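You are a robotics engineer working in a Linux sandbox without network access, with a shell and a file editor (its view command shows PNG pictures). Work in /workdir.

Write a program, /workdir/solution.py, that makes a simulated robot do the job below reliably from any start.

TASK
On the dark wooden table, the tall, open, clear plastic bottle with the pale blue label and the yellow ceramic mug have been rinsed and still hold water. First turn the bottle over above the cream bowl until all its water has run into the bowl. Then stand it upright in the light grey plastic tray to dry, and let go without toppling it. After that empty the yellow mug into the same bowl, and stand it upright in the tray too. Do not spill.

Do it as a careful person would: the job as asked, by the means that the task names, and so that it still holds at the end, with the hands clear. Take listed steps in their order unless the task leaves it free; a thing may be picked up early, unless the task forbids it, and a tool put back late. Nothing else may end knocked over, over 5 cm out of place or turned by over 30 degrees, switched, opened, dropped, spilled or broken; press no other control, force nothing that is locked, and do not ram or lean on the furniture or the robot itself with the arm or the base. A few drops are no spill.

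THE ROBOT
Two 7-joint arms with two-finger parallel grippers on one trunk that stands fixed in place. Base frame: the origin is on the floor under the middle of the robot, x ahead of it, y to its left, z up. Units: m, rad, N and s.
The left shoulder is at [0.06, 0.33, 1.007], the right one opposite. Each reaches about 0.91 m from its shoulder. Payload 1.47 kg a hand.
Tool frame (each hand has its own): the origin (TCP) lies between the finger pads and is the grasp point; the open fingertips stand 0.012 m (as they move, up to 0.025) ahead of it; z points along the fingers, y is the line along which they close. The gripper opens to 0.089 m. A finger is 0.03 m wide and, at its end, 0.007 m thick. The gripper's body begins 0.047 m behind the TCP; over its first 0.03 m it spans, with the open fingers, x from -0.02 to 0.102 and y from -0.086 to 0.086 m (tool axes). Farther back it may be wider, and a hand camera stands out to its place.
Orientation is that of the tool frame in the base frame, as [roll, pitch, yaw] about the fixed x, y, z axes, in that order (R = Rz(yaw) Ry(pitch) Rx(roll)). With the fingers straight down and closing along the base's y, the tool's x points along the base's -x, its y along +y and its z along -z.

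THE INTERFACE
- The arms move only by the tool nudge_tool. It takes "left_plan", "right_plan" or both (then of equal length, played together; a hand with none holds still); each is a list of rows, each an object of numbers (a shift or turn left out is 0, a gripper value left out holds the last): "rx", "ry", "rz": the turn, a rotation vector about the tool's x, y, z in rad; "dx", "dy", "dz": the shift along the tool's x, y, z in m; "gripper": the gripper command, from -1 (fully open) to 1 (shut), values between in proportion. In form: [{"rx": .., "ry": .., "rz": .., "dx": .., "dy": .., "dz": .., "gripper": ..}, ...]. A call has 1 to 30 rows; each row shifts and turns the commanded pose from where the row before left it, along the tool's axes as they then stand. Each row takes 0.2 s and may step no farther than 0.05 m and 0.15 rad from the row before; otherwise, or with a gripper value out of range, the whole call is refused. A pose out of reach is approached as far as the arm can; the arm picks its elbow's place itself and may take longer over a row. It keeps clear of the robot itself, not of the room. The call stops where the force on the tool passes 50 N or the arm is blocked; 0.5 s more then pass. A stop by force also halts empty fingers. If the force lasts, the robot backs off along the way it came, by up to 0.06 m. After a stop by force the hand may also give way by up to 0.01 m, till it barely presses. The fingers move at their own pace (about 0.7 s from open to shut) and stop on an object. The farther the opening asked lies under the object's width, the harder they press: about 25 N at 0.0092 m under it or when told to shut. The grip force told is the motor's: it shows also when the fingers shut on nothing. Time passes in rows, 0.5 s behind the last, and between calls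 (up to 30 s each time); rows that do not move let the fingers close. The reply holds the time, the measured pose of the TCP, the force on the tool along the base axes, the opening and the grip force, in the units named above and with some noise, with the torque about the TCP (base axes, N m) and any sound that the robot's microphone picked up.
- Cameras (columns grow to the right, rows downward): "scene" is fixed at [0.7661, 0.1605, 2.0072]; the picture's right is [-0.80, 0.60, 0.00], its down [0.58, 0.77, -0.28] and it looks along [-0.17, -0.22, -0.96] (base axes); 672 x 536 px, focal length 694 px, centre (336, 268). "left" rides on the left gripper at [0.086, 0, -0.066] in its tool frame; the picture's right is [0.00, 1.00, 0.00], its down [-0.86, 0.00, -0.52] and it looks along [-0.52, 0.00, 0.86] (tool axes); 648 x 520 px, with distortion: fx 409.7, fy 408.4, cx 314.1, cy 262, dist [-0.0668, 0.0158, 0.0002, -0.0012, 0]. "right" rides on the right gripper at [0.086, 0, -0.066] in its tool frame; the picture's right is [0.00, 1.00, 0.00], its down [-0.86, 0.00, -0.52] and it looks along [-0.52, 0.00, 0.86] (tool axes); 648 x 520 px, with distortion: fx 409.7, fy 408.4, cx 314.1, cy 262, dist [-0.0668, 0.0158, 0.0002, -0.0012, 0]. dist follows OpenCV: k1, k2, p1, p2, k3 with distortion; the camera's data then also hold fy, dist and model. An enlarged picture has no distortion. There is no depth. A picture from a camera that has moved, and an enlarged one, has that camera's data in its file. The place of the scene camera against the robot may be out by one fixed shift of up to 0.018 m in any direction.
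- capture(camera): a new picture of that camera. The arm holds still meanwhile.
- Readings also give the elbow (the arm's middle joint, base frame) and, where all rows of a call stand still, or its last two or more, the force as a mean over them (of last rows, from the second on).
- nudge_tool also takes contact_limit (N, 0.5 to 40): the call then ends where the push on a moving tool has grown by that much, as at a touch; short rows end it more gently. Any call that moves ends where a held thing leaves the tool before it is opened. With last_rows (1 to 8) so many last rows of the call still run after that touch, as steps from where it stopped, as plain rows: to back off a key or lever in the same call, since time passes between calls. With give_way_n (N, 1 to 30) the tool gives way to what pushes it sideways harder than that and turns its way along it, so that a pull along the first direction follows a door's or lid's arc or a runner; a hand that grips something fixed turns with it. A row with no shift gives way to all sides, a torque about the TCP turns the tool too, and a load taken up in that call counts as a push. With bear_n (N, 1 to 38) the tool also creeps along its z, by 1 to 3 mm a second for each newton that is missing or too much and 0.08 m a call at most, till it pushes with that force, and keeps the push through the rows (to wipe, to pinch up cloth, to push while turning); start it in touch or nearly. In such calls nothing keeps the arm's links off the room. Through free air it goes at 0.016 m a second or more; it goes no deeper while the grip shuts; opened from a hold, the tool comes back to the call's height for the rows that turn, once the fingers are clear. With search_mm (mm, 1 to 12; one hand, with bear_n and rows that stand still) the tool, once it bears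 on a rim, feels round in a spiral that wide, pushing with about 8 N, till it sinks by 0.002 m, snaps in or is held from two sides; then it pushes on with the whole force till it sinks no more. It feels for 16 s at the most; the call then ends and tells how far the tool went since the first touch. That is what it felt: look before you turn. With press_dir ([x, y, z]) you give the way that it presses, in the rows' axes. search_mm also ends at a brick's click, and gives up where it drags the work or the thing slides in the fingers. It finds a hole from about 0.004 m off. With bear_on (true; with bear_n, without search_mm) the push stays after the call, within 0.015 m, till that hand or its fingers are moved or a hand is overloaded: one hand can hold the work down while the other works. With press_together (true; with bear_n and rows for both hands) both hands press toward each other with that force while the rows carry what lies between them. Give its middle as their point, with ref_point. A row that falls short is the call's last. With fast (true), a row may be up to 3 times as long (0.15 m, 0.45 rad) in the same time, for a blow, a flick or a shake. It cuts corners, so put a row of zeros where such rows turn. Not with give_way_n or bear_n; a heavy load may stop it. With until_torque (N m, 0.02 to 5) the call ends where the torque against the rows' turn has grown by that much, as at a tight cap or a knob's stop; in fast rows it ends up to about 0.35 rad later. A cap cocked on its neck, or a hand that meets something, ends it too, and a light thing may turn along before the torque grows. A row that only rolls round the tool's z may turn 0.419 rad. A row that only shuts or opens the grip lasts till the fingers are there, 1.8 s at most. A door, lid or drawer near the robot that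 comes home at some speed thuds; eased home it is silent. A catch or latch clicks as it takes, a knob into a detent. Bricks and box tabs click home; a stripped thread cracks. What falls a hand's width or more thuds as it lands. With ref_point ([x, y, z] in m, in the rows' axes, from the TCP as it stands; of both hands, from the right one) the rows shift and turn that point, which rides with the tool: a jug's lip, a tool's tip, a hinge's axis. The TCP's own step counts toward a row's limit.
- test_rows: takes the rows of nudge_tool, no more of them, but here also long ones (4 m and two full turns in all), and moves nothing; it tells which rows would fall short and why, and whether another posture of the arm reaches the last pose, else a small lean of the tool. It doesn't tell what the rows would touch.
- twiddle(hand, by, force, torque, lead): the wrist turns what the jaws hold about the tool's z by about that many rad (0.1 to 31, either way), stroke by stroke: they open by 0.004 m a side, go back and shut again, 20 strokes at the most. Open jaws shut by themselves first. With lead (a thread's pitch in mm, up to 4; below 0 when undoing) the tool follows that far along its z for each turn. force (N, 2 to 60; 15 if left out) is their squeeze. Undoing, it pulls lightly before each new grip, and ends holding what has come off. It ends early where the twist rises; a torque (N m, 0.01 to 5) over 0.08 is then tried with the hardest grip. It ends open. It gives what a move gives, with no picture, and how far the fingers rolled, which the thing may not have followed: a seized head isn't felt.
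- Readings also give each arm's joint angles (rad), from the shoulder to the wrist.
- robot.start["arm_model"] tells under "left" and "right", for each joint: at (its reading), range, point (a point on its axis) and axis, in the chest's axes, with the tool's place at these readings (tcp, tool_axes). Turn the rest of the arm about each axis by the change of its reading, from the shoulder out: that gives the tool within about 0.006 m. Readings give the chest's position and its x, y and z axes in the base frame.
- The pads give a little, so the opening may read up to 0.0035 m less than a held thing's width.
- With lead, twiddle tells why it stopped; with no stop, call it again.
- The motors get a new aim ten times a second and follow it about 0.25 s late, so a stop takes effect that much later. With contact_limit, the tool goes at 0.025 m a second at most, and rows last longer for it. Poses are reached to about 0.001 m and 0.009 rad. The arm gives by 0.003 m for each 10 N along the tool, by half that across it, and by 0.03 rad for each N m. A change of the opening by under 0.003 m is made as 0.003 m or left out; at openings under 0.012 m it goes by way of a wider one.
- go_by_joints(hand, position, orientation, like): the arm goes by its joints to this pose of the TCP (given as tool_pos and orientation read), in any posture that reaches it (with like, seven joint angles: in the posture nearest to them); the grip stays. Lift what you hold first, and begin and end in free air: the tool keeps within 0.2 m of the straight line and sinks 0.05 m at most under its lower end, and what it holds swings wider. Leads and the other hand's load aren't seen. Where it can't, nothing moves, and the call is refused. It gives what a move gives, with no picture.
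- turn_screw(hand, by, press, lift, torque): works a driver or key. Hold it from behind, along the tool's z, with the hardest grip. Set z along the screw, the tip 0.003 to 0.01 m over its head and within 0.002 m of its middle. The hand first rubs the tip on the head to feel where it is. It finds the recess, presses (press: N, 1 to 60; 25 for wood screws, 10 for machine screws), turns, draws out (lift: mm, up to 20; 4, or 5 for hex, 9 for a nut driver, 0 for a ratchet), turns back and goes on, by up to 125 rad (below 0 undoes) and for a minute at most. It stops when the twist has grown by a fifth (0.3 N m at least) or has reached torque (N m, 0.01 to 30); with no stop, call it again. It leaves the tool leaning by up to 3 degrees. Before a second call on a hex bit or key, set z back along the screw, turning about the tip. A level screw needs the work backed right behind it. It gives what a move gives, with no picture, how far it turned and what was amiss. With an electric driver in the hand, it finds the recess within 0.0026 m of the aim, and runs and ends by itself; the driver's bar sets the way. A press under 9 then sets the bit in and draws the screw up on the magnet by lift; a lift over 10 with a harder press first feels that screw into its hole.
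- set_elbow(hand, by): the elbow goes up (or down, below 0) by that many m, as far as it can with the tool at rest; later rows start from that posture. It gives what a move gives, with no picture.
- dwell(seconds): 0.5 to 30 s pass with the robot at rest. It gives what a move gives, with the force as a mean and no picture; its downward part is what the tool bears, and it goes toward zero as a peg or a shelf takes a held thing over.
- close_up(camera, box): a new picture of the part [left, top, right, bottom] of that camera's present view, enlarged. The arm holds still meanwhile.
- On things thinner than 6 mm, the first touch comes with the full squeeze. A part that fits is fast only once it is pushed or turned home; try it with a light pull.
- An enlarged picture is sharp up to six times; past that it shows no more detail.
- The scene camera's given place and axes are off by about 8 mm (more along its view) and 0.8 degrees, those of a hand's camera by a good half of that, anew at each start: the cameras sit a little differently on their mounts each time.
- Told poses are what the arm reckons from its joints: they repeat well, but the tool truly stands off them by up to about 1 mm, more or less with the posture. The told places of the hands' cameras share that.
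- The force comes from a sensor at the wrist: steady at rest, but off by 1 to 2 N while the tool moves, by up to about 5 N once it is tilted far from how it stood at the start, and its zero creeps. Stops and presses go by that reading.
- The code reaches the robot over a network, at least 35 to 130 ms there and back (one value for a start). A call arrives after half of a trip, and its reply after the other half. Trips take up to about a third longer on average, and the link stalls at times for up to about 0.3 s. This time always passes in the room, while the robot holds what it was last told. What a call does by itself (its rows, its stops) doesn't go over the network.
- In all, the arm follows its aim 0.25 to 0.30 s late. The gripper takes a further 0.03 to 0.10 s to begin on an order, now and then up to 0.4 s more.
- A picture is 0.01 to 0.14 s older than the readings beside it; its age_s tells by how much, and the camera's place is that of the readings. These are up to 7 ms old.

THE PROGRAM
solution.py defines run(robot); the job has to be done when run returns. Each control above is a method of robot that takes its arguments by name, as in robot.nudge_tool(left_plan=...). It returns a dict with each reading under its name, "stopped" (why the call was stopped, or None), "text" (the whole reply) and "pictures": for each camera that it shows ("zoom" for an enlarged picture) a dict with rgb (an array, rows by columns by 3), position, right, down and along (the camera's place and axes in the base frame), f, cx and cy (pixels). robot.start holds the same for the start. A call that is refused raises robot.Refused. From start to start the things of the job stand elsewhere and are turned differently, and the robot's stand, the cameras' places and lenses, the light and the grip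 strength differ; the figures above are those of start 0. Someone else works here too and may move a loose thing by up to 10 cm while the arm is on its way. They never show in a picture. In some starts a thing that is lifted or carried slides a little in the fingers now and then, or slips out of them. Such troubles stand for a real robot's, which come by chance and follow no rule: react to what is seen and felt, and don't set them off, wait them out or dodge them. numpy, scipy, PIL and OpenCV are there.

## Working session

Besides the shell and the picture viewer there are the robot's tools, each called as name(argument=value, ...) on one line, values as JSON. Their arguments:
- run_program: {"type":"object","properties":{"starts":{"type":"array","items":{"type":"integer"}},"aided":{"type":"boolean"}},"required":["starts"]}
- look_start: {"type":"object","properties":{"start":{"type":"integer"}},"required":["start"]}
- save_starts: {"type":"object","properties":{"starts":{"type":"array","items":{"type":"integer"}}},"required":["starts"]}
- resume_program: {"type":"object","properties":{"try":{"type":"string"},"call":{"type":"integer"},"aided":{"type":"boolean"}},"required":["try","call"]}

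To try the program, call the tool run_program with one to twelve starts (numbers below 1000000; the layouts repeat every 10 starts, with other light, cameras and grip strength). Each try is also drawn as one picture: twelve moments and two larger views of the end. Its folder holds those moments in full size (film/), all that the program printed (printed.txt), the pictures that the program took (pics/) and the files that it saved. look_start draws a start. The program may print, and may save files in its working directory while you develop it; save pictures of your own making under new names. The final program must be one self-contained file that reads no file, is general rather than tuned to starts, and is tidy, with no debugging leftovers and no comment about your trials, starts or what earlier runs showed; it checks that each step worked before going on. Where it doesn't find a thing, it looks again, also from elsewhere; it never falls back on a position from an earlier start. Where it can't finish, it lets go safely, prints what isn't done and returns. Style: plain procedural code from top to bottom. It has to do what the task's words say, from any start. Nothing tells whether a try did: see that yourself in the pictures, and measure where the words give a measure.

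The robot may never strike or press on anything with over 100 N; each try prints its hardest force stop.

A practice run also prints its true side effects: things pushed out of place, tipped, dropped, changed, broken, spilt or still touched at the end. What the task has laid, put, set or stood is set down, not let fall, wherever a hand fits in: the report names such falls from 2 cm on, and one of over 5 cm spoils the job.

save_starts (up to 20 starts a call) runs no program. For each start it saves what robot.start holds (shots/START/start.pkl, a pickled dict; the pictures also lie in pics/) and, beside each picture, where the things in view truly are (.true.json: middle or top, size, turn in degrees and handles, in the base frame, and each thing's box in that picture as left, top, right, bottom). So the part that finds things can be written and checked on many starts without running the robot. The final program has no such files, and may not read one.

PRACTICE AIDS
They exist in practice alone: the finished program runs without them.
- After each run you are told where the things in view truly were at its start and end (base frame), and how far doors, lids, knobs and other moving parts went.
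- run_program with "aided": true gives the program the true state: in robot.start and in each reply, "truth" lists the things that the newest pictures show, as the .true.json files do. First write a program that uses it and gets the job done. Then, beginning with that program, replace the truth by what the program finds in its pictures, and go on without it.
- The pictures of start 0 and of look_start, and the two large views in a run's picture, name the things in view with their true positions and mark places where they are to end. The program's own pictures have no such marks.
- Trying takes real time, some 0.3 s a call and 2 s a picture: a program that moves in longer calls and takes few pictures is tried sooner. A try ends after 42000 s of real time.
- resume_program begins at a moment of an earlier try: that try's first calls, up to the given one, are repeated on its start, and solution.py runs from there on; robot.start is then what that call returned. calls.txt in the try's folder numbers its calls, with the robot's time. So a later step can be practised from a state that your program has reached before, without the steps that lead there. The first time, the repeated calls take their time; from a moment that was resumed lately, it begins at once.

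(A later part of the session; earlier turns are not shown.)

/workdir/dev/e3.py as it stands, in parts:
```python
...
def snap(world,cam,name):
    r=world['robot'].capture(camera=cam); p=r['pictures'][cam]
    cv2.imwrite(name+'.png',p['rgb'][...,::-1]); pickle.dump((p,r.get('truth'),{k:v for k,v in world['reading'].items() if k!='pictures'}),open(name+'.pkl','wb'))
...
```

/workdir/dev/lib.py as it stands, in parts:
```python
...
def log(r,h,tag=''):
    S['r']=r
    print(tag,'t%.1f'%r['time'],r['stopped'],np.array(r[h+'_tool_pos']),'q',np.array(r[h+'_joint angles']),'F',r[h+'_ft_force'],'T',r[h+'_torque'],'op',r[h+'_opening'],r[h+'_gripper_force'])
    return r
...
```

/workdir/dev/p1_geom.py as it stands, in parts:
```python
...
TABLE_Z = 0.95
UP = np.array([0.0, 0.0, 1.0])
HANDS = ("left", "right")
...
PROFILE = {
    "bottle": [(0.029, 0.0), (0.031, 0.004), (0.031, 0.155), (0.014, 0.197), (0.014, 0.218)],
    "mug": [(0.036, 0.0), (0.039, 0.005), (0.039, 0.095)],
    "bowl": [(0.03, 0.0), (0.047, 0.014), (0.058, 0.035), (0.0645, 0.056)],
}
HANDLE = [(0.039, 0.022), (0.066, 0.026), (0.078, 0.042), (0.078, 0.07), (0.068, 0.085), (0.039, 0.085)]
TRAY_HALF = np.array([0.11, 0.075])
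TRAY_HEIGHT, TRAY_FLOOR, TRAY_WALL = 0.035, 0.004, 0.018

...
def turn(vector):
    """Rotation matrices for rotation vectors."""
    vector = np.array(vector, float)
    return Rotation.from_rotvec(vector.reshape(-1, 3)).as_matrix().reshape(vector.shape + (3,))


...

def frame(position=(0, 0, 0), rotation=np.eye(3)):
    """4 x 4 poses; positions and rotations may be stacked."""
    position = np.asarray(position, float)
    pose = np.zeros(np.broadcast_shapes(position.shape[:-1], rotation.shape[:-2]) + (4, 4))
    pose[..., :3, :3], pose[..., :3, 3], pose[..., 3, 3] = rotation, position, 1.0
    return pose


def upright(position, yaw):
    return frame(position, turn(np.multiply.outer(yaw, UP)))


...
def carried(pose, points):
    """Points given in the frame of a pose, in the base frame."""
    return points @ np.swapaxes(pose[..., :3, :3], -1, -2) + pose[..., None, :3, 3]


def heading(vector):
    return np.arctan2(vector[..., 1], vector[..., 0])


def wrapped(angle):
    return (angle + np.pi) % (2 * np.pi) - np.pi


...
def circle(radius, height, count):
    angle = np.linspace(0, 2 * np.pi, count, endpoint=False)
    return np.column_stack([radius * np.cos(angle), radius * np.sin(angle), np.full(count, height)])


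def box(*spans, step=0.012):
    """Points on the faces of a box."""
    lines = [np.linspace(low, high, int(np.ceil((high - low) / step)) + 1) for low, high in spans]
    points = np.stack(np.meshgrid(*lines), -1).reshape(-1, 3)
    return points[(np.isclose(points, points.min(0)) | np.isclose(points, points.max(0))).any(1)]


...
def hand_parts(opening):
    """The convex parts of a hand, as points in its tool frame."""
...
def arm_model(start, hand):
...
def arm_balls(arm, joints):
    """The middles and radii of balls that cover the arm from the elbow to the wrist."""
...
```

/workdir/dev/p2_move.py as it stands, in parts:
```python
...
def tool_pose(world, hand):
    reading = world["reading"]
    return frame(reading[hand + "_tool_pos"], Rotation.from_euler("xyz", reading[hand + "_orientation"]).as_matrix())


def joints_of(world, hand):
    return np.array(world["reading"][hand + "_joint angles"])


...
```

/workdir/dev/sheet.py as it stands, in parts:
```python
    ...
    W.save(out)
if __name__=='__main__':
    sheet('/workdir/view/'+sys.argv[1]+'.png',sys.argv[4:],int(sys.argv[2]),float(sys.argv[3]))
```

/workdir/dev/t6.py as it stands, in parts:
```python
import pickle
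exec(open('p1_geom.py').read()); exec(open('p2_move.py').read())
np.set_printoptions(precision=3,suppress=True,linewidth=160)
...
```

View /workdir/view/s1.png

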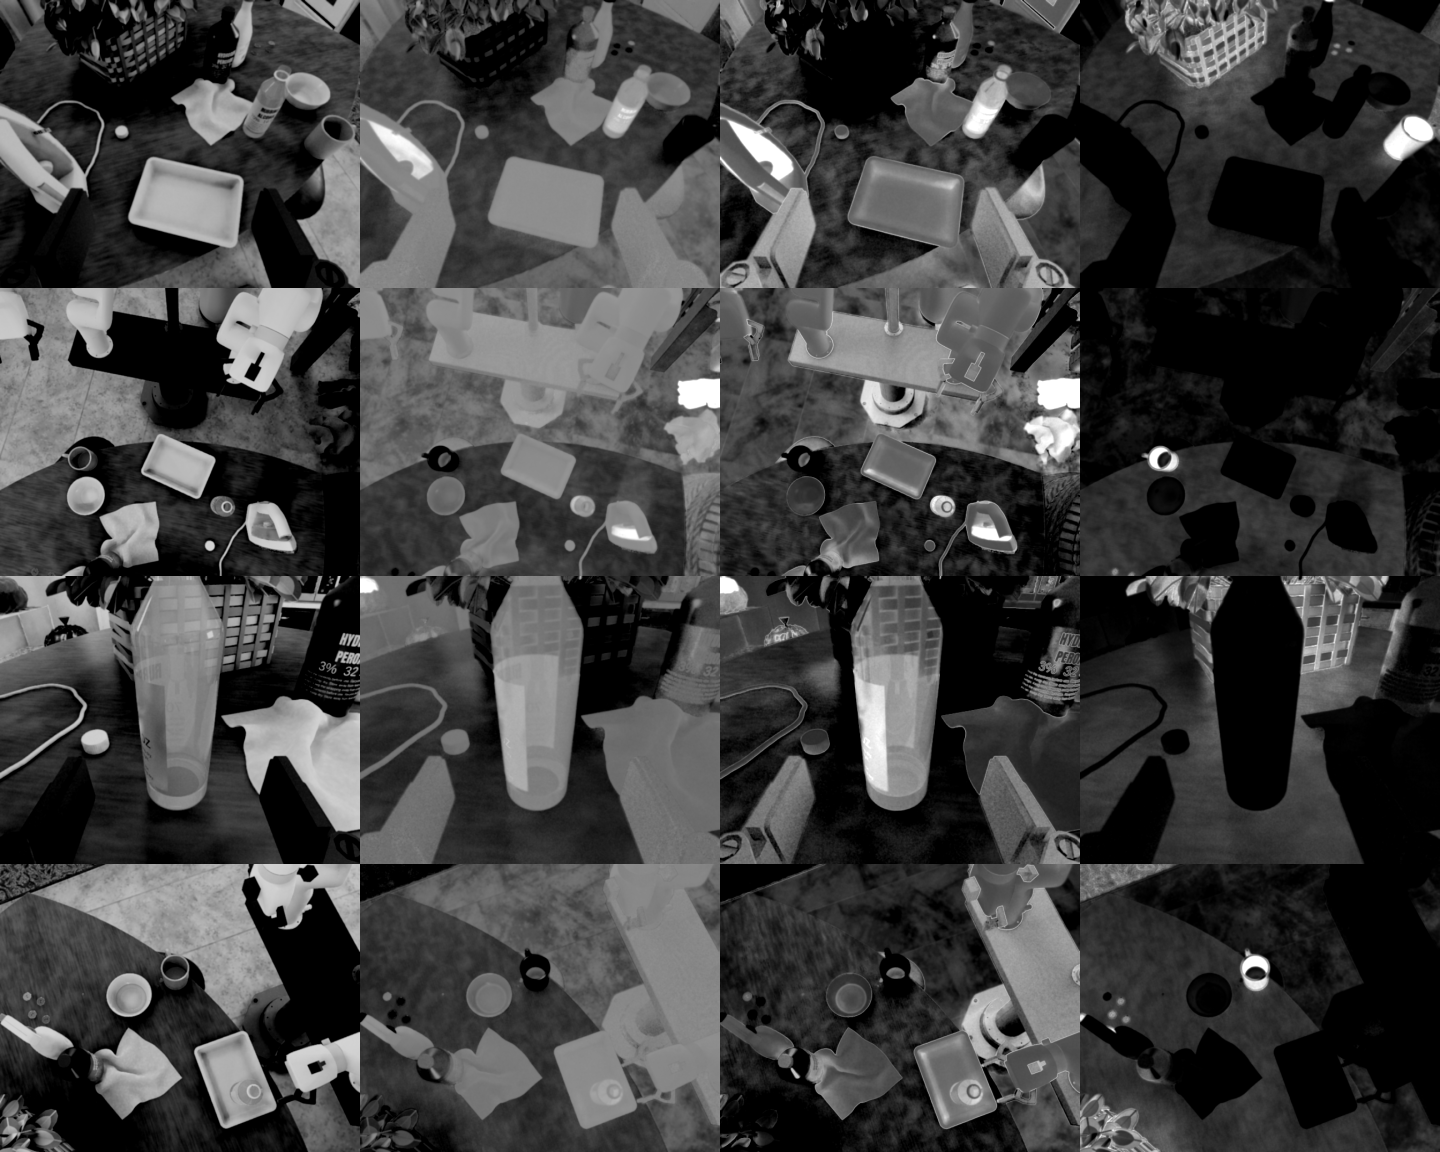

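```bash
cd /workdir/dev; cat > p3_see.py <<'EOF'
# ---------------------------------------------------------------- seeing

# Weights on the logarithms of red, green and blue that take the wood to 0 and a thing to about 1.
COLOUR = {"bottle": (-2.2, 0.0, 2.2), "mug": (0.3, 0.9, -1.2), "bowl": (-0.4, 0.3, 1.0), "tray": (-0.9, 0.2, 1.2)}
REACH_AREA = ((0.36, 1.02), (-0.6, 0.66))


def project(view, points):
    local = (points - view["pose"][:3, 3]) @ view["pose"][:3, :3]
    return local[..., :2] / np.maximum(local[..., 2:], 0.005) * np.diag(view["lens"])[:2] + view["lens"][:2, 2]


def sample(image, pixels):
    """The image's values at these pixels; NaN outside it."""
    flat = np.float32(pixels.reshape(-1, pixels.shape[-2], 2))
    values = cv2.remap(image, flat, None, cv2.INTER_LINEAR, borderValue=(np.nan,) * 3)
    return values.reshape(pixels.shape[:-1] + image.shape[2:])


def shadow_of(view, parts):
    """The pixels that convex parts cover."""
    mask = np.zeros(view["rgb"].shape[:2], np.uint8)
    for part in parts:
        ahead = part[(part - view["pose"][:3, 3]) @ view["pose"][:3, 2] > 0.025]
        if len(ahead):
            cv2.fillConvexPoly(mask, cv2.convexHull(np.int32(project(view, ahead))), 1)
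    return mask


def robot_parts(world, hand):
    parts = [carried(tool_pose(world, hand), part) for part in hand_parts(world["reading"][hand + "_opening"])]
    return parts + [middle + radius * BALL for middle, radius in zip(*arm_balls(world["arms"][hand], joints_of(world, hand)))]


def look(world, camera):
    """A new picture without distortion. Its tint is its colour against the wood's; NaN where the robot hides it."""
    picture = world["robot"].capture(camera=camera)["pictures"][camera]
    lens = np.array([[picture["f"], 0, picture["cx"]], [0, picture.get("fy", picture["f"]), picture["cy"]], [0, 0, 1]])
    told = frame(picture["position"], np.column_stack([picture[axis] for axis in ("right", "down", "along")]))
    rgb = cv2.undistort(picture["rgb"], lens, np.array(picture.get("dist", np.zeros(5)), float))
    view = {"camera": camera, "rgb": rgb, "lens": lens, "told": told, "pose": told @ world["mount"][camera]}
    tint = np.log(cv2.GaussianBlur(np.float32(rgb), (0, 0), 0.7) + 8)
    hidden = shadow_of(view, robot_parts(world, "left") + robot_parts(world, "right"))
    tint[cv2.dilate(hidden, np.ones((11, 11), np.uint8)) > 0] = np.nan
    if camera not in world["wood"]:
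        table = spots_in((0.55, 0.9), (-0.35, 0.4), 0.01)
        world["wood"][camera] = np.nanmedian(sample(tint, project(view, table)), 0)
    view["tint"] = tint - world["wood"][camera]
    return view


def spots_in(x_span, y_span, step):
    return np.stack(np.meshgrid(np.arange(*x_span, step), np.arange(*y_span, step), TABLE_Z), -1).reshape(-1, 3)


def body_points(name):
    """Points whose convex hull is a thing's outline."""
    if name == "tray":
        rim = circle(TRAY_CORNER, TRAY_HEIGHT, 16) @ turn(UP * np.pi / 16)
        rim[:, :2] += np.sign(rim[:, :2]) * (TRAY_HALF - TRAY_CORNER)
        return np.vstack([rim, rim - 0.003 * UP, rim * [*(1 - TRAY_TAPER / TRAY_HALF), 0]])
    profile = PROFILE[name][:-1] if name == "bottle" else PROFILE[name]
    return np.vstack([circle(radius, height, 48) for radius, height in profile])


def outline(view, body, pose, count):
    """Evenly spread points of a convex body that lie on its outline, and the outline's normals there."""
    pixels = project(view, carried(pose, body))
    hull = cv2.convexHull(np.float32(pixels), returnPoints=False)[:, 0]
    edges = pixels[np.roll(hull, -1)] - pixels[hull]
    lengths = np.linalg.norm(edges, axis=1)
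    ends = np.cumsum(lengths)
    along = (np.arange(count) + 0.5) / count * ends[-1]
    edge = np.searchsorted(ends, along)
    share = ((ends[edge] - along) / lengths[edge])[:, None]
    points = share * body[hull[edge]] + (1 - share) * body[np.roll(hull, -1)[edge]]
    return points, edges[edge, ::-1] * [1, -1] / lengths[edge, None]


def pixels_per_metre(view, points):
    return view["lens"][0, 0] / np.maximum((points - view["pose"][:3, 3]) @ view["pose"][:3, 2], 0.02)


def outline_score(view, shade, points, normals, gap):
    """How well outlines (one in each row of points) part a thing's colour from its surroundings."""
    pixels = project(view, points)
    offset = (1 + gap * pixels_per_metre(view, points))[..., None] * normals
    inside, outside = sample(shade, pixels - offset), sample(shade, pixels + offset)
    step = np.minimum(np.clip(inside - outside, -0.3, 0.6), inside)
    return np.nansum(step, -1) / np.maximum(np.isfinite(step).sum(-1), 0.7 * len(normals))


def edge_offsets(shade, pixels, normals, reach):
    """How far along each normal the shade falls off, and by how much."""
    offsets = np.arange(-np.ceil(reach) - 2, np.ceil(reach) + 2.1, 0.25)
    profile = sample(shade, pixels[:, None] + offsets[:, None] * normals[:, None])
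    fall, offsets = profile[:, :-12] - profile[:, 12:], offsets[6:-6]
    best = np.argmax(np.nan_to_num(fall) * np.exp(-0.5 * (offsets / reach) ** 2), 1)
    weights = np.maximum(np.nan_to_num(fall), 1e-3) ** 3 * (np.abs(offsets - offsets[best, None]) < 1.6)
    strength = np.where(np.isfinite(profile).all(1), fall[np.arange(len(best)), best], np.nan)
    return weights @ offsets / weights.sum(1), strength


def fit_outline(view, shade, contour, pose, freedom, reach):
    """Fit a pose to the edges in a picture.

    contour gives the outline for a pose; each row of freedom is a shift and a turn, in the thing's own
    axes, that it may make. Returns the pose, the share of the outline in view and the share of that on an edge.
    """
    def moved(amounts):
        return pose @ frame((amounts @ freedom)[:3], turn((amounts @ freedom)[3:]))

    amounts = np.zeros(len(freedom))
    for span in (reach, reach / 2, reach / 3, 0.0):
        points, normals = contour(moved(amounts))
        placed = carried(moved(amounts), points)
        pixels, scale = project(view, placed), np.median(pixels_per_metre(view, placed))
        offsets, strength = edge_offsets(shade, pixels, normals, 2 + span * scale)
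        weight = np.clip(np.nan_to_num(strength) / 0.3, 0, 1) * (strength > 0.08)
        edges = pixels + offsets[:, None] * normals

        def misses(amounts):
            return weight * ((project(view, carried(moved(amounts), points)) - edges) * normals).sum(1)

        amounts = least_squares(lambda amounts: np.append(misses(amounts), 0.3 * amounts), amounts,
                                loss="cauchy", f_scale=0.7 + span * scale / 4, max_nfev=12).x
    on_edge = (weight > 0) & (np.abs(misses(amounts)) < weight * (0.9 + 0.0005 * scale))
    in_view = np.isfinite(strength)
    return moved(amounts), in_view.mean(), on_edge.sum() / max(in_view.sum(), 1)


def calibrate_hand_camera(world, hand, views):
    """Work out how the camera really sits on its mount, from where the open fingers show."""
    view, tool = views[-1], tool_pose(world, hand)
    brightest = np.max([np.float32(other["rgb"]) for other in views], 0).mean(2)
    shade = -np.log(cv2.GaussianBlur(brightest, (0, 0), 0.7) + 8) * 2 + 2 * world["wood"][hand].mean() + 0.5
    inner = world["reading"][hand + "_opening"] / 2
    pad = box((-0.015, 0.015), (inner, inner + 0.007), (-0.03, 0.012), step=0.05)

    def contour(pose):
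        points, normals = map(np.vstack, zip(*[outline(view, pad * [1, side, 1], pose, 90) for side in (-1, 1)]))
        tips = points[:, 2] > np.where(points[:, 0] > 0, -0.003, -0.016)
        return points[tips], normals[tips]

    shifts = np.mgrid[-12:13, -12:13, -12:13].reshape(3, -1).T * 0.001
    points, normals = contour(tool)
    scores = outline_score(view, shade, carried(tool, points + shifts[:, None]), normals, 0.0005)
    seen, _, agreement = fit_outline(view, shade, contour, tool @ frame(shifts[scores.argmax()]), 0.01 * np.eye(6)[:3], 0.001)
    if agreement > 0.5:
        world["mount"][hand] = frame((tool[:3, 3] - seen[:3, 3]) @ view["told"][:3, :3])
    for other in views:
        other["pose"] = other["told"] @ world["mount"][hand]
    return agreement


def shade_of(view, name):
    return view["tint"] @ np.float32(COLOUR[name])


def search(view, name, area, foot):
    """The likeliest places of an upright thing in an area of the table, best first."""
    shade, body, found = shade_of(view, name), body_points(name), []
    step = 0.008 if name == "tray" else 0.005
    tile = spots_in((-0.06, 0.059), (-0.06, 0.059), step) * [1, 1, 0]
    for middle in spots_in(*[(low + 0.06, high + 0.059) for low, high in area], 0.12) + (foot - TABLE_Z) * UP:
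        if (middle - view["pose"][:3, 3]) @ view["pose"][:3, 2] < 0.06:
            continue
        best = []
        for pose in upright(middle, np.arange(0, np.pi, np.pi / 20) if name == "tray" else np.zeros(1)):
            points, normals = outline(view, body, pose, 48)
            scores = outline_score(view, shade, carried(pose, points) + tile[:, None], normals, 0.7 * step)
            best.append((scores.max(), frame(tile[scores.argmax()]) @ pose))
        found.append(max(best, key=lambda entry: entry[0]))
    return [pose for score, pose in sorted(found, key=lambda entry: -entry[0])[:5] if score > 0.1]


def ring_shows(view, pose):
    """How much of the white ring round the bottle's neck shows; None if it is out of view."""
    light = view["tint"].mean(2)
    rings = np.array([circle(NECK_RING[0] + wider, NECK_RING[1], 36) for wider in np.linspace(-0.006, 0.006, 13)])
    values = sample(light, project(view, carried(pose, rings)))
    values = values[:, np.isfinite(values).all(0)]
    if values.shape[1] < 24:
        return None
    return np.mean(values[3:10].max(0) > np.maximum(values[:3].min(0), values[10:].min(0)) + 0.08)


def handle_yaw(view, pose):
    """The way that the mug's handle points; None if it does not show."""
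    shade = np.clip(shade_of(view, "mug"), 0, 1) - 0.4
    shade[cv2.dilate(shadow_of(view, [carried(pose, body_points("mug"))]), np.ones((3, 3), np.uint8)) > 0] = np.nan
    bow = np.vstack([np.linspace([a[0], 0, a[1]], [b[0], 0, b[1]], 6) for a, b in zip(HANDLE, HANDLE[1:])])
    bow += 0.004 * (np.array([0.055, 0, 0.055]) - bow) / 0.03
    yaws = np.radians(np.arange(-180, 180, 2.0))
    scores = np.nansum(sample(shade, project(view, carried(upright(pose[:3, 3], yaws), bow))), 1) / len(bow)
    best = yaws[scores.argmax()]
    weights = np.maximum(scores - 0.6 * scores.max(), 0) * (np.abs(wrapped(yaws - best)) < 0.5)
    return best + weights @ wrapped(yaws - best) / weights.sum() if scores.max() > 0.1 else None


def recognise(view, name, guess):
    """Fit a thing near a guessed pose. Returns how sure the fit is (0 to 1) and the pose."""
    body = body_points(name)
    freedom = np.diag([0.02, 0.02, 0, 0, 0, 0.2])[[0, 1, 5] if name == "tray" else [0, 1]]
    pose, in_view, agreement = fit_outline(view, shade_of(view, name), lambda pose: outline(view, body, pose, 120),
                                           guess, freedom, 0.006)
    points = outline(view, body, pose, 60)[0]
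    inner = 0.88 * points + 0.12 * points.mean(0)
    filled = np.mean(sample(shade_of(view, name), project(view, carried(pose, inner))) > 0.4) / max(in_view, 0.01)
    sure = agreement * min(1.0, in_view / 0.6) * min(1.0, filled / 0.85)
    ring = ring_shows(view, pose) if name == "bottle" else None
    return sure * (1.0 if ring is None else min(1.0, 0.4 + ring)), pose


EOF
python3 - <<'EOF'
s=open('p1_geom.py').read()
s=s.replace("TRAY_HEIGHT, TRAY_FLOOR, TRAY_WALL = 0.035, 0.004, 0.018","TRAY_HEIGHT, TRAY_FLOOR, TRAY_CORNER, TRAY_TAPER = 0.035, 0.004, 0.014, 0.012\nNECK_RING = (0.016, 0.197)")
s=s.replace('''def box(*spans''','''BALL = np.vstack([circle(np.cos(angle), np.sin(angle), 10) for angle in np.linspace(-1.3, 1.3, 6)])


def box(*spans''')
open('p1_geom.py','w').write(s)
EOF
cat > off.py <<'EOF'
import pickle,time,glob,warnings,sys
for f in ['p1_geom.py','p2_move.py','p3_see.py']: exec(open('/workdir/dev/'+f).read())
np.set_printoptions(precision=4,suppress=True,linewidth=190)
START=pickle.load(open('/workdir/shots/0/start.pkl','rb'))
KEY={'bottle':'rubbing alcohol bottle','mug':'yellow mug','bowl':'prep bowl','tray':'takeout tray'}
class Fake:
    def capture(self,camera): return {'pictures':{camera:self.p}}
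def new_world(): return dict(robot=Fake(),arms={h:arm_model(START,h) for h in HANDS},mount={c:np.eye(4) for c in ('left','right','scene')},wood={},things={})
def load(w,f,cam):
    P,tr,rd=pickle.load(open(f,'rb')); w['robot'].p=P; w['reading']=rd; v=look(w,cam); v['truth']=tr; return v
def true_pose(tr,name):
    for t in tr:
        if t['name']==KEY[name]: return upright([t['centre'][0],t['centre'][1],t['foot_top_z'][0]],np.radians(t['yaw']))
def draw(im,view,name,pose,col=(255,0,255),k=1):
    pts,_=outline(view,body_points(name),pose,80)
    for u in project(view,carried(pose,pts)): cv2.circle(im,(int(round((u[0]+.5)*k-.5)),int(round((u[1]+.5)*k-.5))),1,col,-1)
def survey_views(i):
    w=new_world(); V={}
    for h in HANDS:
        V[h]=[load(w,f'/workdir/runs/006_start{i}/{h}{k}.pkl',h) for k in range(3)]
        w['agree'+h]=calibrate_hand_camera(w,h,V[h])
    V['scene']=[load(w,f'/workdir/runs/006_start{i}/scene.pkl','scene')]
    return w,V
EOF
cat > t7.py <<'EOF'
exec(open('off.py').read())
E={}
for i in range(20,30):
    w,V=survey_views(i)
    print(i,*[f"{h} {w['agree'+h]:.2f} {w['mount'][h][:3,3]*1000}" for h in HANDS])
    tr=V['scene'][0]['truth']
    for cam in V:
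        v=V[cam][-1]; line=''
        for n in KEY:
            t0=time.time(); res=sorted([recognise(v,n,g) for g in search(v,n,REACH_AREA,TABLE_Z)],key=lambda e:-e[0]); T=true_pose(tr,n)
            good=[r for r in res if np.linalg.norm(r[1][:2,3]-T[:2,3])<0.05]; bad=[r[0] for r in res if np.linalg.norm(r[1][:2,3]-T[:2,3])>=0.05]
            if good:
                e=(good[0][1][:2,3]-T[:2,3])*1000; line+=f' | {n} {good[0][0]:.2f}/{max(bad+[0]):.2f} {e[0]:5.1f} {e[1]:5.1f}'
                if n=='mug': y=handle_yaw(v,good[0][1]); line+=' h%s'%(None if y is None else round(np.degrees(y)))
                if n=='tray': line+=' y%.1f'%np.degrees(wrapped(2*(heading(good[0][1][:3,0])-heading(T[:3,0])))/2)
            else: line+=f' | {n} none/{max(bad+[0]):.2f}'
        print('  ',cam[0],line)
EOF
time python3 t7.py
```

```text
20 left 0.98 [ 0.018   0.0336 -8.9795] right 0.99 [ 3.7058 -6.6683  2.0044]
   l  | bottle 0.81/0.19  -0.7  -2.0 | mug 0.69/0.35  -3.0  20.3 hNone | bowl 0.71/0.35  -3.7   0.0 | tray 0.51/0.35   8.4  -6.6 y-0.3
   r  | bottle 0.93/0.10   3.1   0.5 | mug 0.74/0.44  -0.7  17.7 h-90 | bowl 0.59/0.52  -1.3  -0.9 | tray 0.68/0.48  10.1   2.8 y-0.1
   s  | bottle 1.00/0.24  -8.3  13.5 | mug 0.93/0.42  -9.9  37.0 hNone | bowl 1.00/0.40  -9.0  15.5 | tray 0.50/0.43   0.3   8.6 y0.0
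21 left 0.83 [2.0106 3.0426 8.7894] right 0.99 [-1.7474  1.3558 -2.0126]
   l  | bottle 0.78/0.20   4.9   0.4 | mug 0.72/0.32   0.8  24.8 hNone | bowl 0.68/0.31   2.3   2.2 | tray none/0.40
   r  | bottle 0.89/0.13  -3.4   2.4 | mug 0.80/0.42  -6.0  20.4 h-90 | bowl 0.79/0.34  -5.9   1.2 | tray 0.62/0.45   4.6   3.6 y-0.3
   s  | bottle 0.81/0.17  -9.3   5.2 | mug 0.70/0.45 -11.8  24.1 hNone | bowl 0.55/0.41 -12.8  -1.2 | tray 0.48/0.42 -20.3  16.3 y-0.5
22 left 0.95 [1.7459 2.6686 8.3996] right 0.96 [ 4.0958  2.6206 12.0977]
   l  | bottle 0.76/0.31  -1.8   3.6 | mug 0.82/0.40  -1.8  28.4 hNone | bowl 0.86/0.27  -3.1   7.9 | tray 0.51/0.42  -7.4  10.7 y-0.1
   r  | bottle 0.49/0.23   1.4   4.5 | mug 0.71/0.49  -1.4  18.0 hNone | bowl 0.62/0.29  -1.6  -0.1 | tray 0.49/0.32   7.9   4.4 y0.1
   s  | bottle 0.96/0.50  -6.1   5.7 | mug 0.87/0.08 -11.4  23.3 h-90 | bowl 0.47/0.37  -7.9   0.5 | tray 0.50/0.24  -0.8  14.8 y-0.5
23 left 0.84 [  0.3796  -0.9497 -10.7109] right 1.00 [ 0.0522 -2.5638  3.6761]
   l  | bottle 0.84/0.17   0.1   5.4 | mug 0.70/0.45   0.2  29.3 hNone | bowl 0.79/0.23  -1.4  10.0 | tray 0.49/0.34  -7.8   1.2 y0.4
   r  | bottle 0.34/0.14  12.7   7.6 | mug 0.57/0.53  -3.6  14.1 hNone | bowl 0.80/0.45  -2.3  -4.5 | tray 0.72/0.41   9.3 -10.0 y-0.1
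   s  | bottle 1.00/0.58   0.2  16.2 | mug 0.61/0.36  -2.2  37.9 h-87 | bowl 0.53/0.28   2.8  15.3 | tray 0.50/0.55  11.9  25.1 y0.2
24 left 0.74 [ 0.7577  2.2392 -9.549 ] right 0.99 [2.5429 1.3921 9.2817]
   l  | bottle 0.56/0.20   0.4  -1.4 | mug 0.79/0.59  -1.5  21.0 hNone | bowl 0.66/0.32  -0.3  -0.7 | tray none/0.50
   r  | bottle 0.56/0.35  21.0  24.7 | mug 0.72/0.40   0.5  18.4 h-90 | bowl 0.62/0.39   1.0  -1.3 | tray 0.50/0.41  12.6   3.6 y0.3
   s  | bottle 1.00/0.47  -6.7 -13.2 | mug 0.82/0.46   4.3  10.2 hNone | bowl 1.00/0.32   1.4  -9.5 | tray 0.50/0.47   3.0 -10.4 y1.4
25 left 0.76 [ 3.1651 -3.6277  1.4589] right 0.97 [-1.0711  1.4921 -8.2769]
   l  | bottle 0.40/0.46   7.3   2.6 | mug 0.78/0.41   3.6  22.3 hNone | bowl 0.53/0.32   6.6  -0.2 | tray 0.44/0.45 -28.3 -36.4 y-89.9
   r  | bottle 0.82/0.11  -8.5 -10.0 | mug 0.84/0.48  -7.6  12.9 hNone | bowl 0.79/0.35  -8.3  -4.1 | tray 0.72/0.50   0.1  -8.2 y0.7
   s  | bottle 0.72/0.29  -5.8 -16.6 | mug 0.92/0.16 -10.3  -1.4 h-90 | bowl 0.50/0.29  -5.8 -23.8 | tray 0.49/0.26 -16.6  -5.0 y-0.2
26 left 0.93 [ 1.8561 -2.2071  2.8144] right 0.99 [6.4022 4.9043 8.3517]
   l  | bottle 0.59/0.37   1.3   0.8 | mug 0.93/0.45   2.3  22.6 hNone | bowl 0.54/0.35   3.6   1.1 | tray 0.39/0.53 -31.1 -37.4 y-89.7
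   r  | bottle 0.99/0.44  -1.4  -2.8 | mug 0.82/0.50  -2.2  16.5 h-91 | bowl 0.64/0.26   0.5  -0.3 | tray none/0.43
   s  | bottle 0.82/0.18   9.2  11.7 | mug 0.86/0.42   9.4  31.2 hNone | bowl 0.72/0.29  10.7  12.6 | tray 0.64/0.38  18.1   4.4 y0.6
27 left 0.66 [-0.5721 -0.078   4.8218] right 0.93 [-1.4081  2.9536 -5.7818]
   l  | bottle 0.51/0.49   4.5   4.5 | mug 0.74/0.41   3.7  22.3 hNone | bowl 0.46/0.28   3.9   4.9 | tray 0.49/0.41  -1.9  12.9 y0.1
   r  | bottle 0.88/0.35   6.5   5.4 | mug 0.82/0.42  -2.9  18.7 h-88 | bowl 0.62/0.38  -3.3  -1.2 | tray 0.55/0.35   9.8  -0.2 y-0.2
   s  | bottle 1.00/0.31 -17.5  -7.3 | mug 0.89/0.39 -14.8  19.7 hNone | bowl 1.00/0.33 -15.0  -1.4 | tray 0.49/0.25  -6.7  -4.4 y0.2
28 left 0.64 [-1.0152 -4.0832 -5.8087] right 0.99 [ 0.9765 -3.229   4.9079]
   l  | bottle 0.37/0.39  13.3   3.7 | mug 0.86/0.53   2.7  19.2 hNone | bowl 0.42/0.23   2.0   2.3 | tray 0.23/0.47  -0.5  -6.6 y-6.2
   r  | bottle none/0.38 | mug 0.73/0.33  -3.9  16.5 hNone | bowl 0.82/0.42  -3.4  -3.1 | tray 0.71/0.27   7.3  -2.7 y-0.5
   s  | bottle 0.94/0.19   2.6   8.2 | mug 0.86/0.00   4.2  28.4 hNone | bowl 0.69/0.34   5.5   5.6 | tray 0.48/0.44  -2.7  16.7 y-0.1
29 left 0.71 [ 3.0073 -1.3318 -3.0918] right 0.95 [-1.4835 -0.6588  0.2638]
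   l  | bottle 0.60/0.39   6.4  -0.5 | mug 0.86/0.29   6.7  18.0 hNone | bowl 0.37/0.31   7.5  -2.1 | tray 0.78/0.49  14.7  -7.5 y0.1
   r  | bottle 0.52/0.41   2.3   3.5 | mug 0.81/0.57  -1.7  19.4 h-90 | bowl 0.62/0.27  -1.9   1.0 | tray 0.60/0.27   9.0   5.0 y-0.2
   s  | bottle 1.00/0.23  -2.2   4.7 | mug 0.88/0.26  -2.8  28.4 hNone | bowl 0.76/0.33  -2.5   6.0 | tray 0.50/0.41   7.8  -1.5 y-0.3
real	1m7.008s
user	1m2.619s
sys	0m1.477s
```

```bash
cd /workdir/dev; python3 - <<'EOF'
s=open('off.py').read()
s=s.replace("""        if t['name']==KEY[name]: return upright([t['centre'][0],t['centre'][1],t['foot_top_z'][0]],np.radians(t['yaw']))""","""        if t['name']==KEY[name]: return upright([t['centre'][0],t['centre'][1],t['foot_top_z'][0]],np.radians(t['yaw']))@frame([-0.0195*(name=='mug'),0,0])""")
s+='''
def crop(view,name,pose,size=330,extra=None):
    px=project(view,carried(pose,body_points(name))); c=(px.min(0)+px.max(0))/2; half=(px.max(0)-px.min(0)).max()/2*1.3; k=size/2/half
    M=np.array([[k,0,size/2-k*c[0]],[0,k,size/2-k*c[1]]]); im=cv2.warpAffine(view['rgb'],M,(size,size),flags=cv2.INTER_CUBIC)[...,::-1].copy()
    pts=outline(view,body_points(name),pose,50)[0]
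    if extra is not None: pts=np.vstack([pts,extra])
    for u in project(view,carried(pose,pts)): cv2.circle(im,tuple(int(round(x)) for x in M@[u[0],u[1],1]),1,(255,0,255),-1)
    return im
'''
open('off.py','w').write(s)
EOF
cat > t8.py <<'EOF'
exec(open('off.py').read())
rows=[]
for i,cams in [(21,['left','right','right','left']),(26,['right','left','left','right']),(24,['scene']*4)]:
    w,V=survey_views(i); tr=V['scene'][0]['truth']; row=[]
    for n,c in zip(KEY,cams):
        v=V[c][-1]; T=true_pose(tr,n)
        if c=='scene': T=frame([0,-0.01,0])@T
        if n!='tray': T=recognise(v,n,T)[1]
        ex=circle(*NECK_RING,12) if n=='bottle' else np.array([[a,0,b] for a,b in HANDLE]) if n=='mug' else None
        row.append(crop(v,n,T,extra=ex))
    rows.append(np.hstack(row))
cv2.imwrite('../view/s1.png',np.vstack(rows))
EOF
python3 t8.py
```

```text
(no output)
```

View /workdir/view/s1.png

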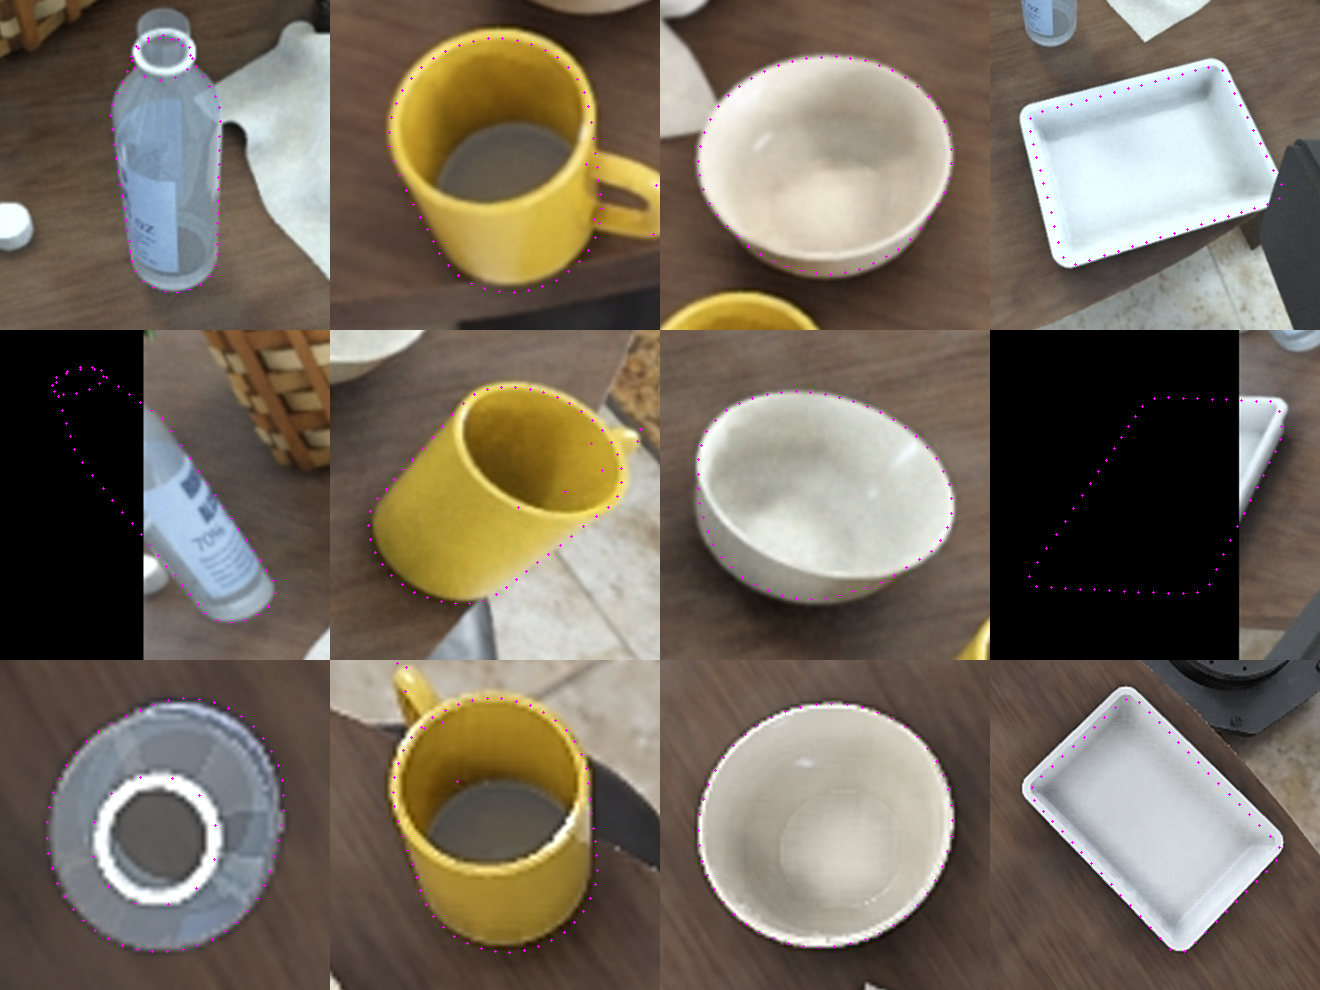

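```bash
cd /workdir/dev; cat > fitshape.py <<'EOF'
exec(open('off.py').read())
from scipy.sparse import lil_matrix
def setp(n,p):
    global TRAY_HALF,TRAY_CORNER,TRAY_TAPER,TRAY_HEIGHT
    if n=='tray': TRAY_HALF=np.array(p[:2]);TRAY_CORNER=p[2];TRAY_TAPER=p[3]
    if n=='mug': PROFILE[n]=[(p[0],0),(p[1],0.006),(p[2],0.085),(p[3],0.092),(p[3]-0.002,0.095)]
    if n=='bowl': PROFILE[n]=[(p[0],0),(p[1],0.014),(p[2],0.032),(p[3],0.053),(p[3]-0.001,0.056)]
    if n=='bottle': PROFILE[n]=[(p[0],0),(p[1],0.004),(p[2],p[3]),(p[4],0.175),(0.016,0.198),(0.014,0.218)]
P0=dict(tray=[0.117,0.082,0.014,0.018],mug=[0.034,0.037,0.039,0.039],bowl=[0.03,0.047,0.058,0.0645],bottle=[0.029,0.031,0.031,0.152,0.025])
def fit_shape(n,items):
    p=np.array(P0[n]); setp(n,p); items=[[v,T] for v,T in items]
    for it in range(4):
        obs=[]
        for item in items:
            v,T=item; body=body_points(n); fr=np.diag([0.02,0.02,0,0,0,0.2])[[0,1,5] if n=='tray' else [0,1]]
            T,inv,ag=fit_outline(v,shade_of(v,n),lambda pose:outline(v,body,pose,120),T,fr,0.006); item[1]=T
            if inv<0.7: continue
            pts,nor=outline(v,body,T,100); px=project(v,carried(T,pts)); off,st=edge_offsets(shade_of(v,n),px,nor,5); ok=np.nan_to_num(st)>0.25
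            obs.append((v,T,(px+off[:,None]*nor)[ok],nor[ok],ag))
        def res(x):
            setp(n,x[:len(p)]/1000); body=body_points(n); out=[]
            for k,(v,T,e,nor,_) in enumerate(obs):
                px=project(v,carried(frame([*x[len(p)+2*k:len(p)+2*k+2]/1000,0])@T,body))
                out.append((px@nor.T).max(0)-(e*nor).sum(1))
            return np.concatenate(out+[0.3*(x[:len(p)]-1000*np.array(P0[n]))])
        r=least_squares(res,np.r_[p*1000,np.zeros(2*len(obs))],loss='cauchy',f_scale=0.7,max_nfev=10); p=r.x[:len(p)]/1000; setp(n,p)
    print(n,len(obs),p,'median res',np.median(np.abs(r.fun)),'agree',np.mean([o[4] for o in obs]))
if __name__=='__main__':
    S=[survey_views(i) for i in range(20,30)]
    for n in KEY: fit_shape(n,[(V[h][-1],true_pose(V['scene'][0]['truth'],n)) for w,V in S for h in HANDS])
EOF
time python3 fitshape.py
```

```text
bottle 17 [0.032  0.0321 0.0325 0.1529 0.0244] median res 0.357542488002764 agree 0.8351846510510539
mug 20 [0.0367 0.0369 0.0389 0.0386] median res 0.47550864039732943 agree 0.8570483407397338
bowl 20 [0.03   0.0522 0.0588 0.0658] median res 0.25023529037635583 agree 0.9841666666666666
tray 7 [0.1172 0.0826 0.0182 0.0185] median res 0.3141561452036967 agree 0.9805600501069993
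real	0m15.479s
user	0m18.539s
sys	0m1.145s
```

```bash
cd /workdir/dev; python3 - <<'EOF'
s=open('p1_geom.py').read()
s=s.replace('[(0.029, 0.0), (0.031, 0.004), (0.031, 0.155), (0.014, 0.197), (0.014, 0.218)]','[(0.0305, 0.0), (0.0315, 0.003), (0.0315, 0.153), (0.024, 0.175), (0.016, 0.198), (0.015, 0.218)]')
s=s.replace('[(0.036, 0.0), (0.039, 0.005), (0.039, 0.095)]','[(0.035, 0.0), (0.037, 0.005), (0.039, 0.092), (0.037, 0.095)]')
s=s.replace('[(0.03, 0.0), (0.047, 0.014), (0.058, 0.035), (0.0645, 0.056)]','[(0.03, 0.0), (0.051, 0.014), (0.058, 0.032), (0.065, 0.053), (0.064, 0.056)]')
s=s.replace('np.array([0.11, 0.075])','np.array([0.1165, 0.082])').replace('0.035, 0.004, 0.014, 0.012','0.035, 0.004, 0.018, 0.018')
open('p1_geom.py','w').write(s)
s=open('p3_see.py').read()
s=s.replace("tint = np.log(cv2.GaussianBlur(np.float32(rgb), (0, 0), 0.7) + 8)","tint = cv2.GaussianBlur(np.log(np.float32(rgb) + 8), (0, 0), 0.7)")
s=s.replace("shade = -np.log(cv2.GaussianBlur(brightest, (0, 0), 0.7) + 8) * 2 + 2 * world[\"wood\"][hand].mean() + 0.5","shade = 0.5 + 2 * (world[\"wood\"][hand].mean() - cv2.GaussianBlur(np.log(brightest + 8), (0, 0), 0.7))")
s+='''def raised_points(views):
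    """Points of whatever stands up from the table, by matching the last view with the others, level by level."""
    view, shape = views[-1], views[-1]["rgb"].shape[:2]
    eye, to_ray = view["pose"][:3, 3], view["pose"][:3, :3] @ np.linalg.inv(view["lens"])
    depths = 1 / np.linspace(1 / (eye[2] + 0.1), 1 / 0.17, 100)
    images = [cv2.GaussianBlur(other["tint"], (0, 0), 0.6) for other in views]
    costs = np.empty((len(depths),) + shape, np.float32)
    for level, depth in enumerate(depths):
        misfits = []
        for other, image in zip(views[:-1], images):
            across = np.eye(3) - np.outer(eye - other["pose"][:3, 3], UP) / depth
            warp = other["lens"] @ other["pose"][:3, :3].T @ across @ to_ray
            warped = cv2.warpPerspective(image, warp, shape[::-1], flags=cv2.INTER_LINEAR | cv2.WARP_INVERSE_MAP,
                                         borderValue=(np.nan,) * 3)
            misfit = cv2.transform(np.fmin(np.abs(warped - images[-1]), 0.25), np.full((1, 3), 1 / 3))
            misfits.append(cv2.blur(misfit, (11, 11)))
        costs[level] = np.mean(np.sort(misfits, 0)[:-1], 0)
    heights, best, least = eye[2] - depths, costs.argmin(0), costs.min(0)
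    rival = np.where(np.abs(np.arange(len(depths))[:, None, None] - best) > 6, costs, 1).min(0)
    flat = costs[heights < TABLE_Z + 0.008].min(0)
    sure = (np.minimum(flat, rival) > 1.25 * least + 0.006) & (least < 0.06) & (heights[best] > TABLE_Z + 0.015)
    levels = np.int16(np.where(sure, best, -1))
    cv2.filterSpeckles(levels, -1, 120, 1)
    rows, columns = np.nonzero(levels >= 0)
    rays = np.column_stack([columns, rows, np.ones(len(rows))]) @ to_ray.T
    return eye - rays * (depths[best[rows, columns]] / rays[:, 2])[:, None]


'''
open('p3_see.py','w').write(s)
EOF
cat > t9.py <<'EOF'
exec(open('off.py').read())
ims=[]
for i in [20,22,23,25,28,29]:
    w,V=survey_views(i); t0=time.time(); H=np.zeros((330,470))
    for h in HANDS:
        P=raised_points(V[h]); c=((P[:,:2]-[0.3,-0.7])/0.003).astype(int); ok=(c>=0).all(1)&(c<H.shape).all(1)
        np.maximum.at(H,tuple(c[ok].T),P[ok,2]-TABLE_Z)
    print(time.time()-t0)
    im=cv2.applyColorMap(np.clip(np.sqrt(H/0.35)*255,0,255).astype('u1'),cv2.COLORMAP_JET); im[H==0]=255
    for n in KEY:
        T=true_pose(V['scene'][0]['truth'],n); b=((carried(T,body_points(n))[:,:2]-[0.3,-0.7])/0.003).astype('i4')[:,::-1]
        cv2.polylines(im,[cv2.convexHull(b.copy())],True,(0,0,0))
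    ims.append(im[::-1,::-1])
cv2.imwrite('../view/s1.png',np.vstack([np.hstack(ims[:3]),np.hstack(ims[3:])]))
EOF
python3 t9.py
```

```text
7.904452800750732
8.387802124023438
8.033876419067383
7.7192113399505615
8.532358646392822
8.105454921722412
```

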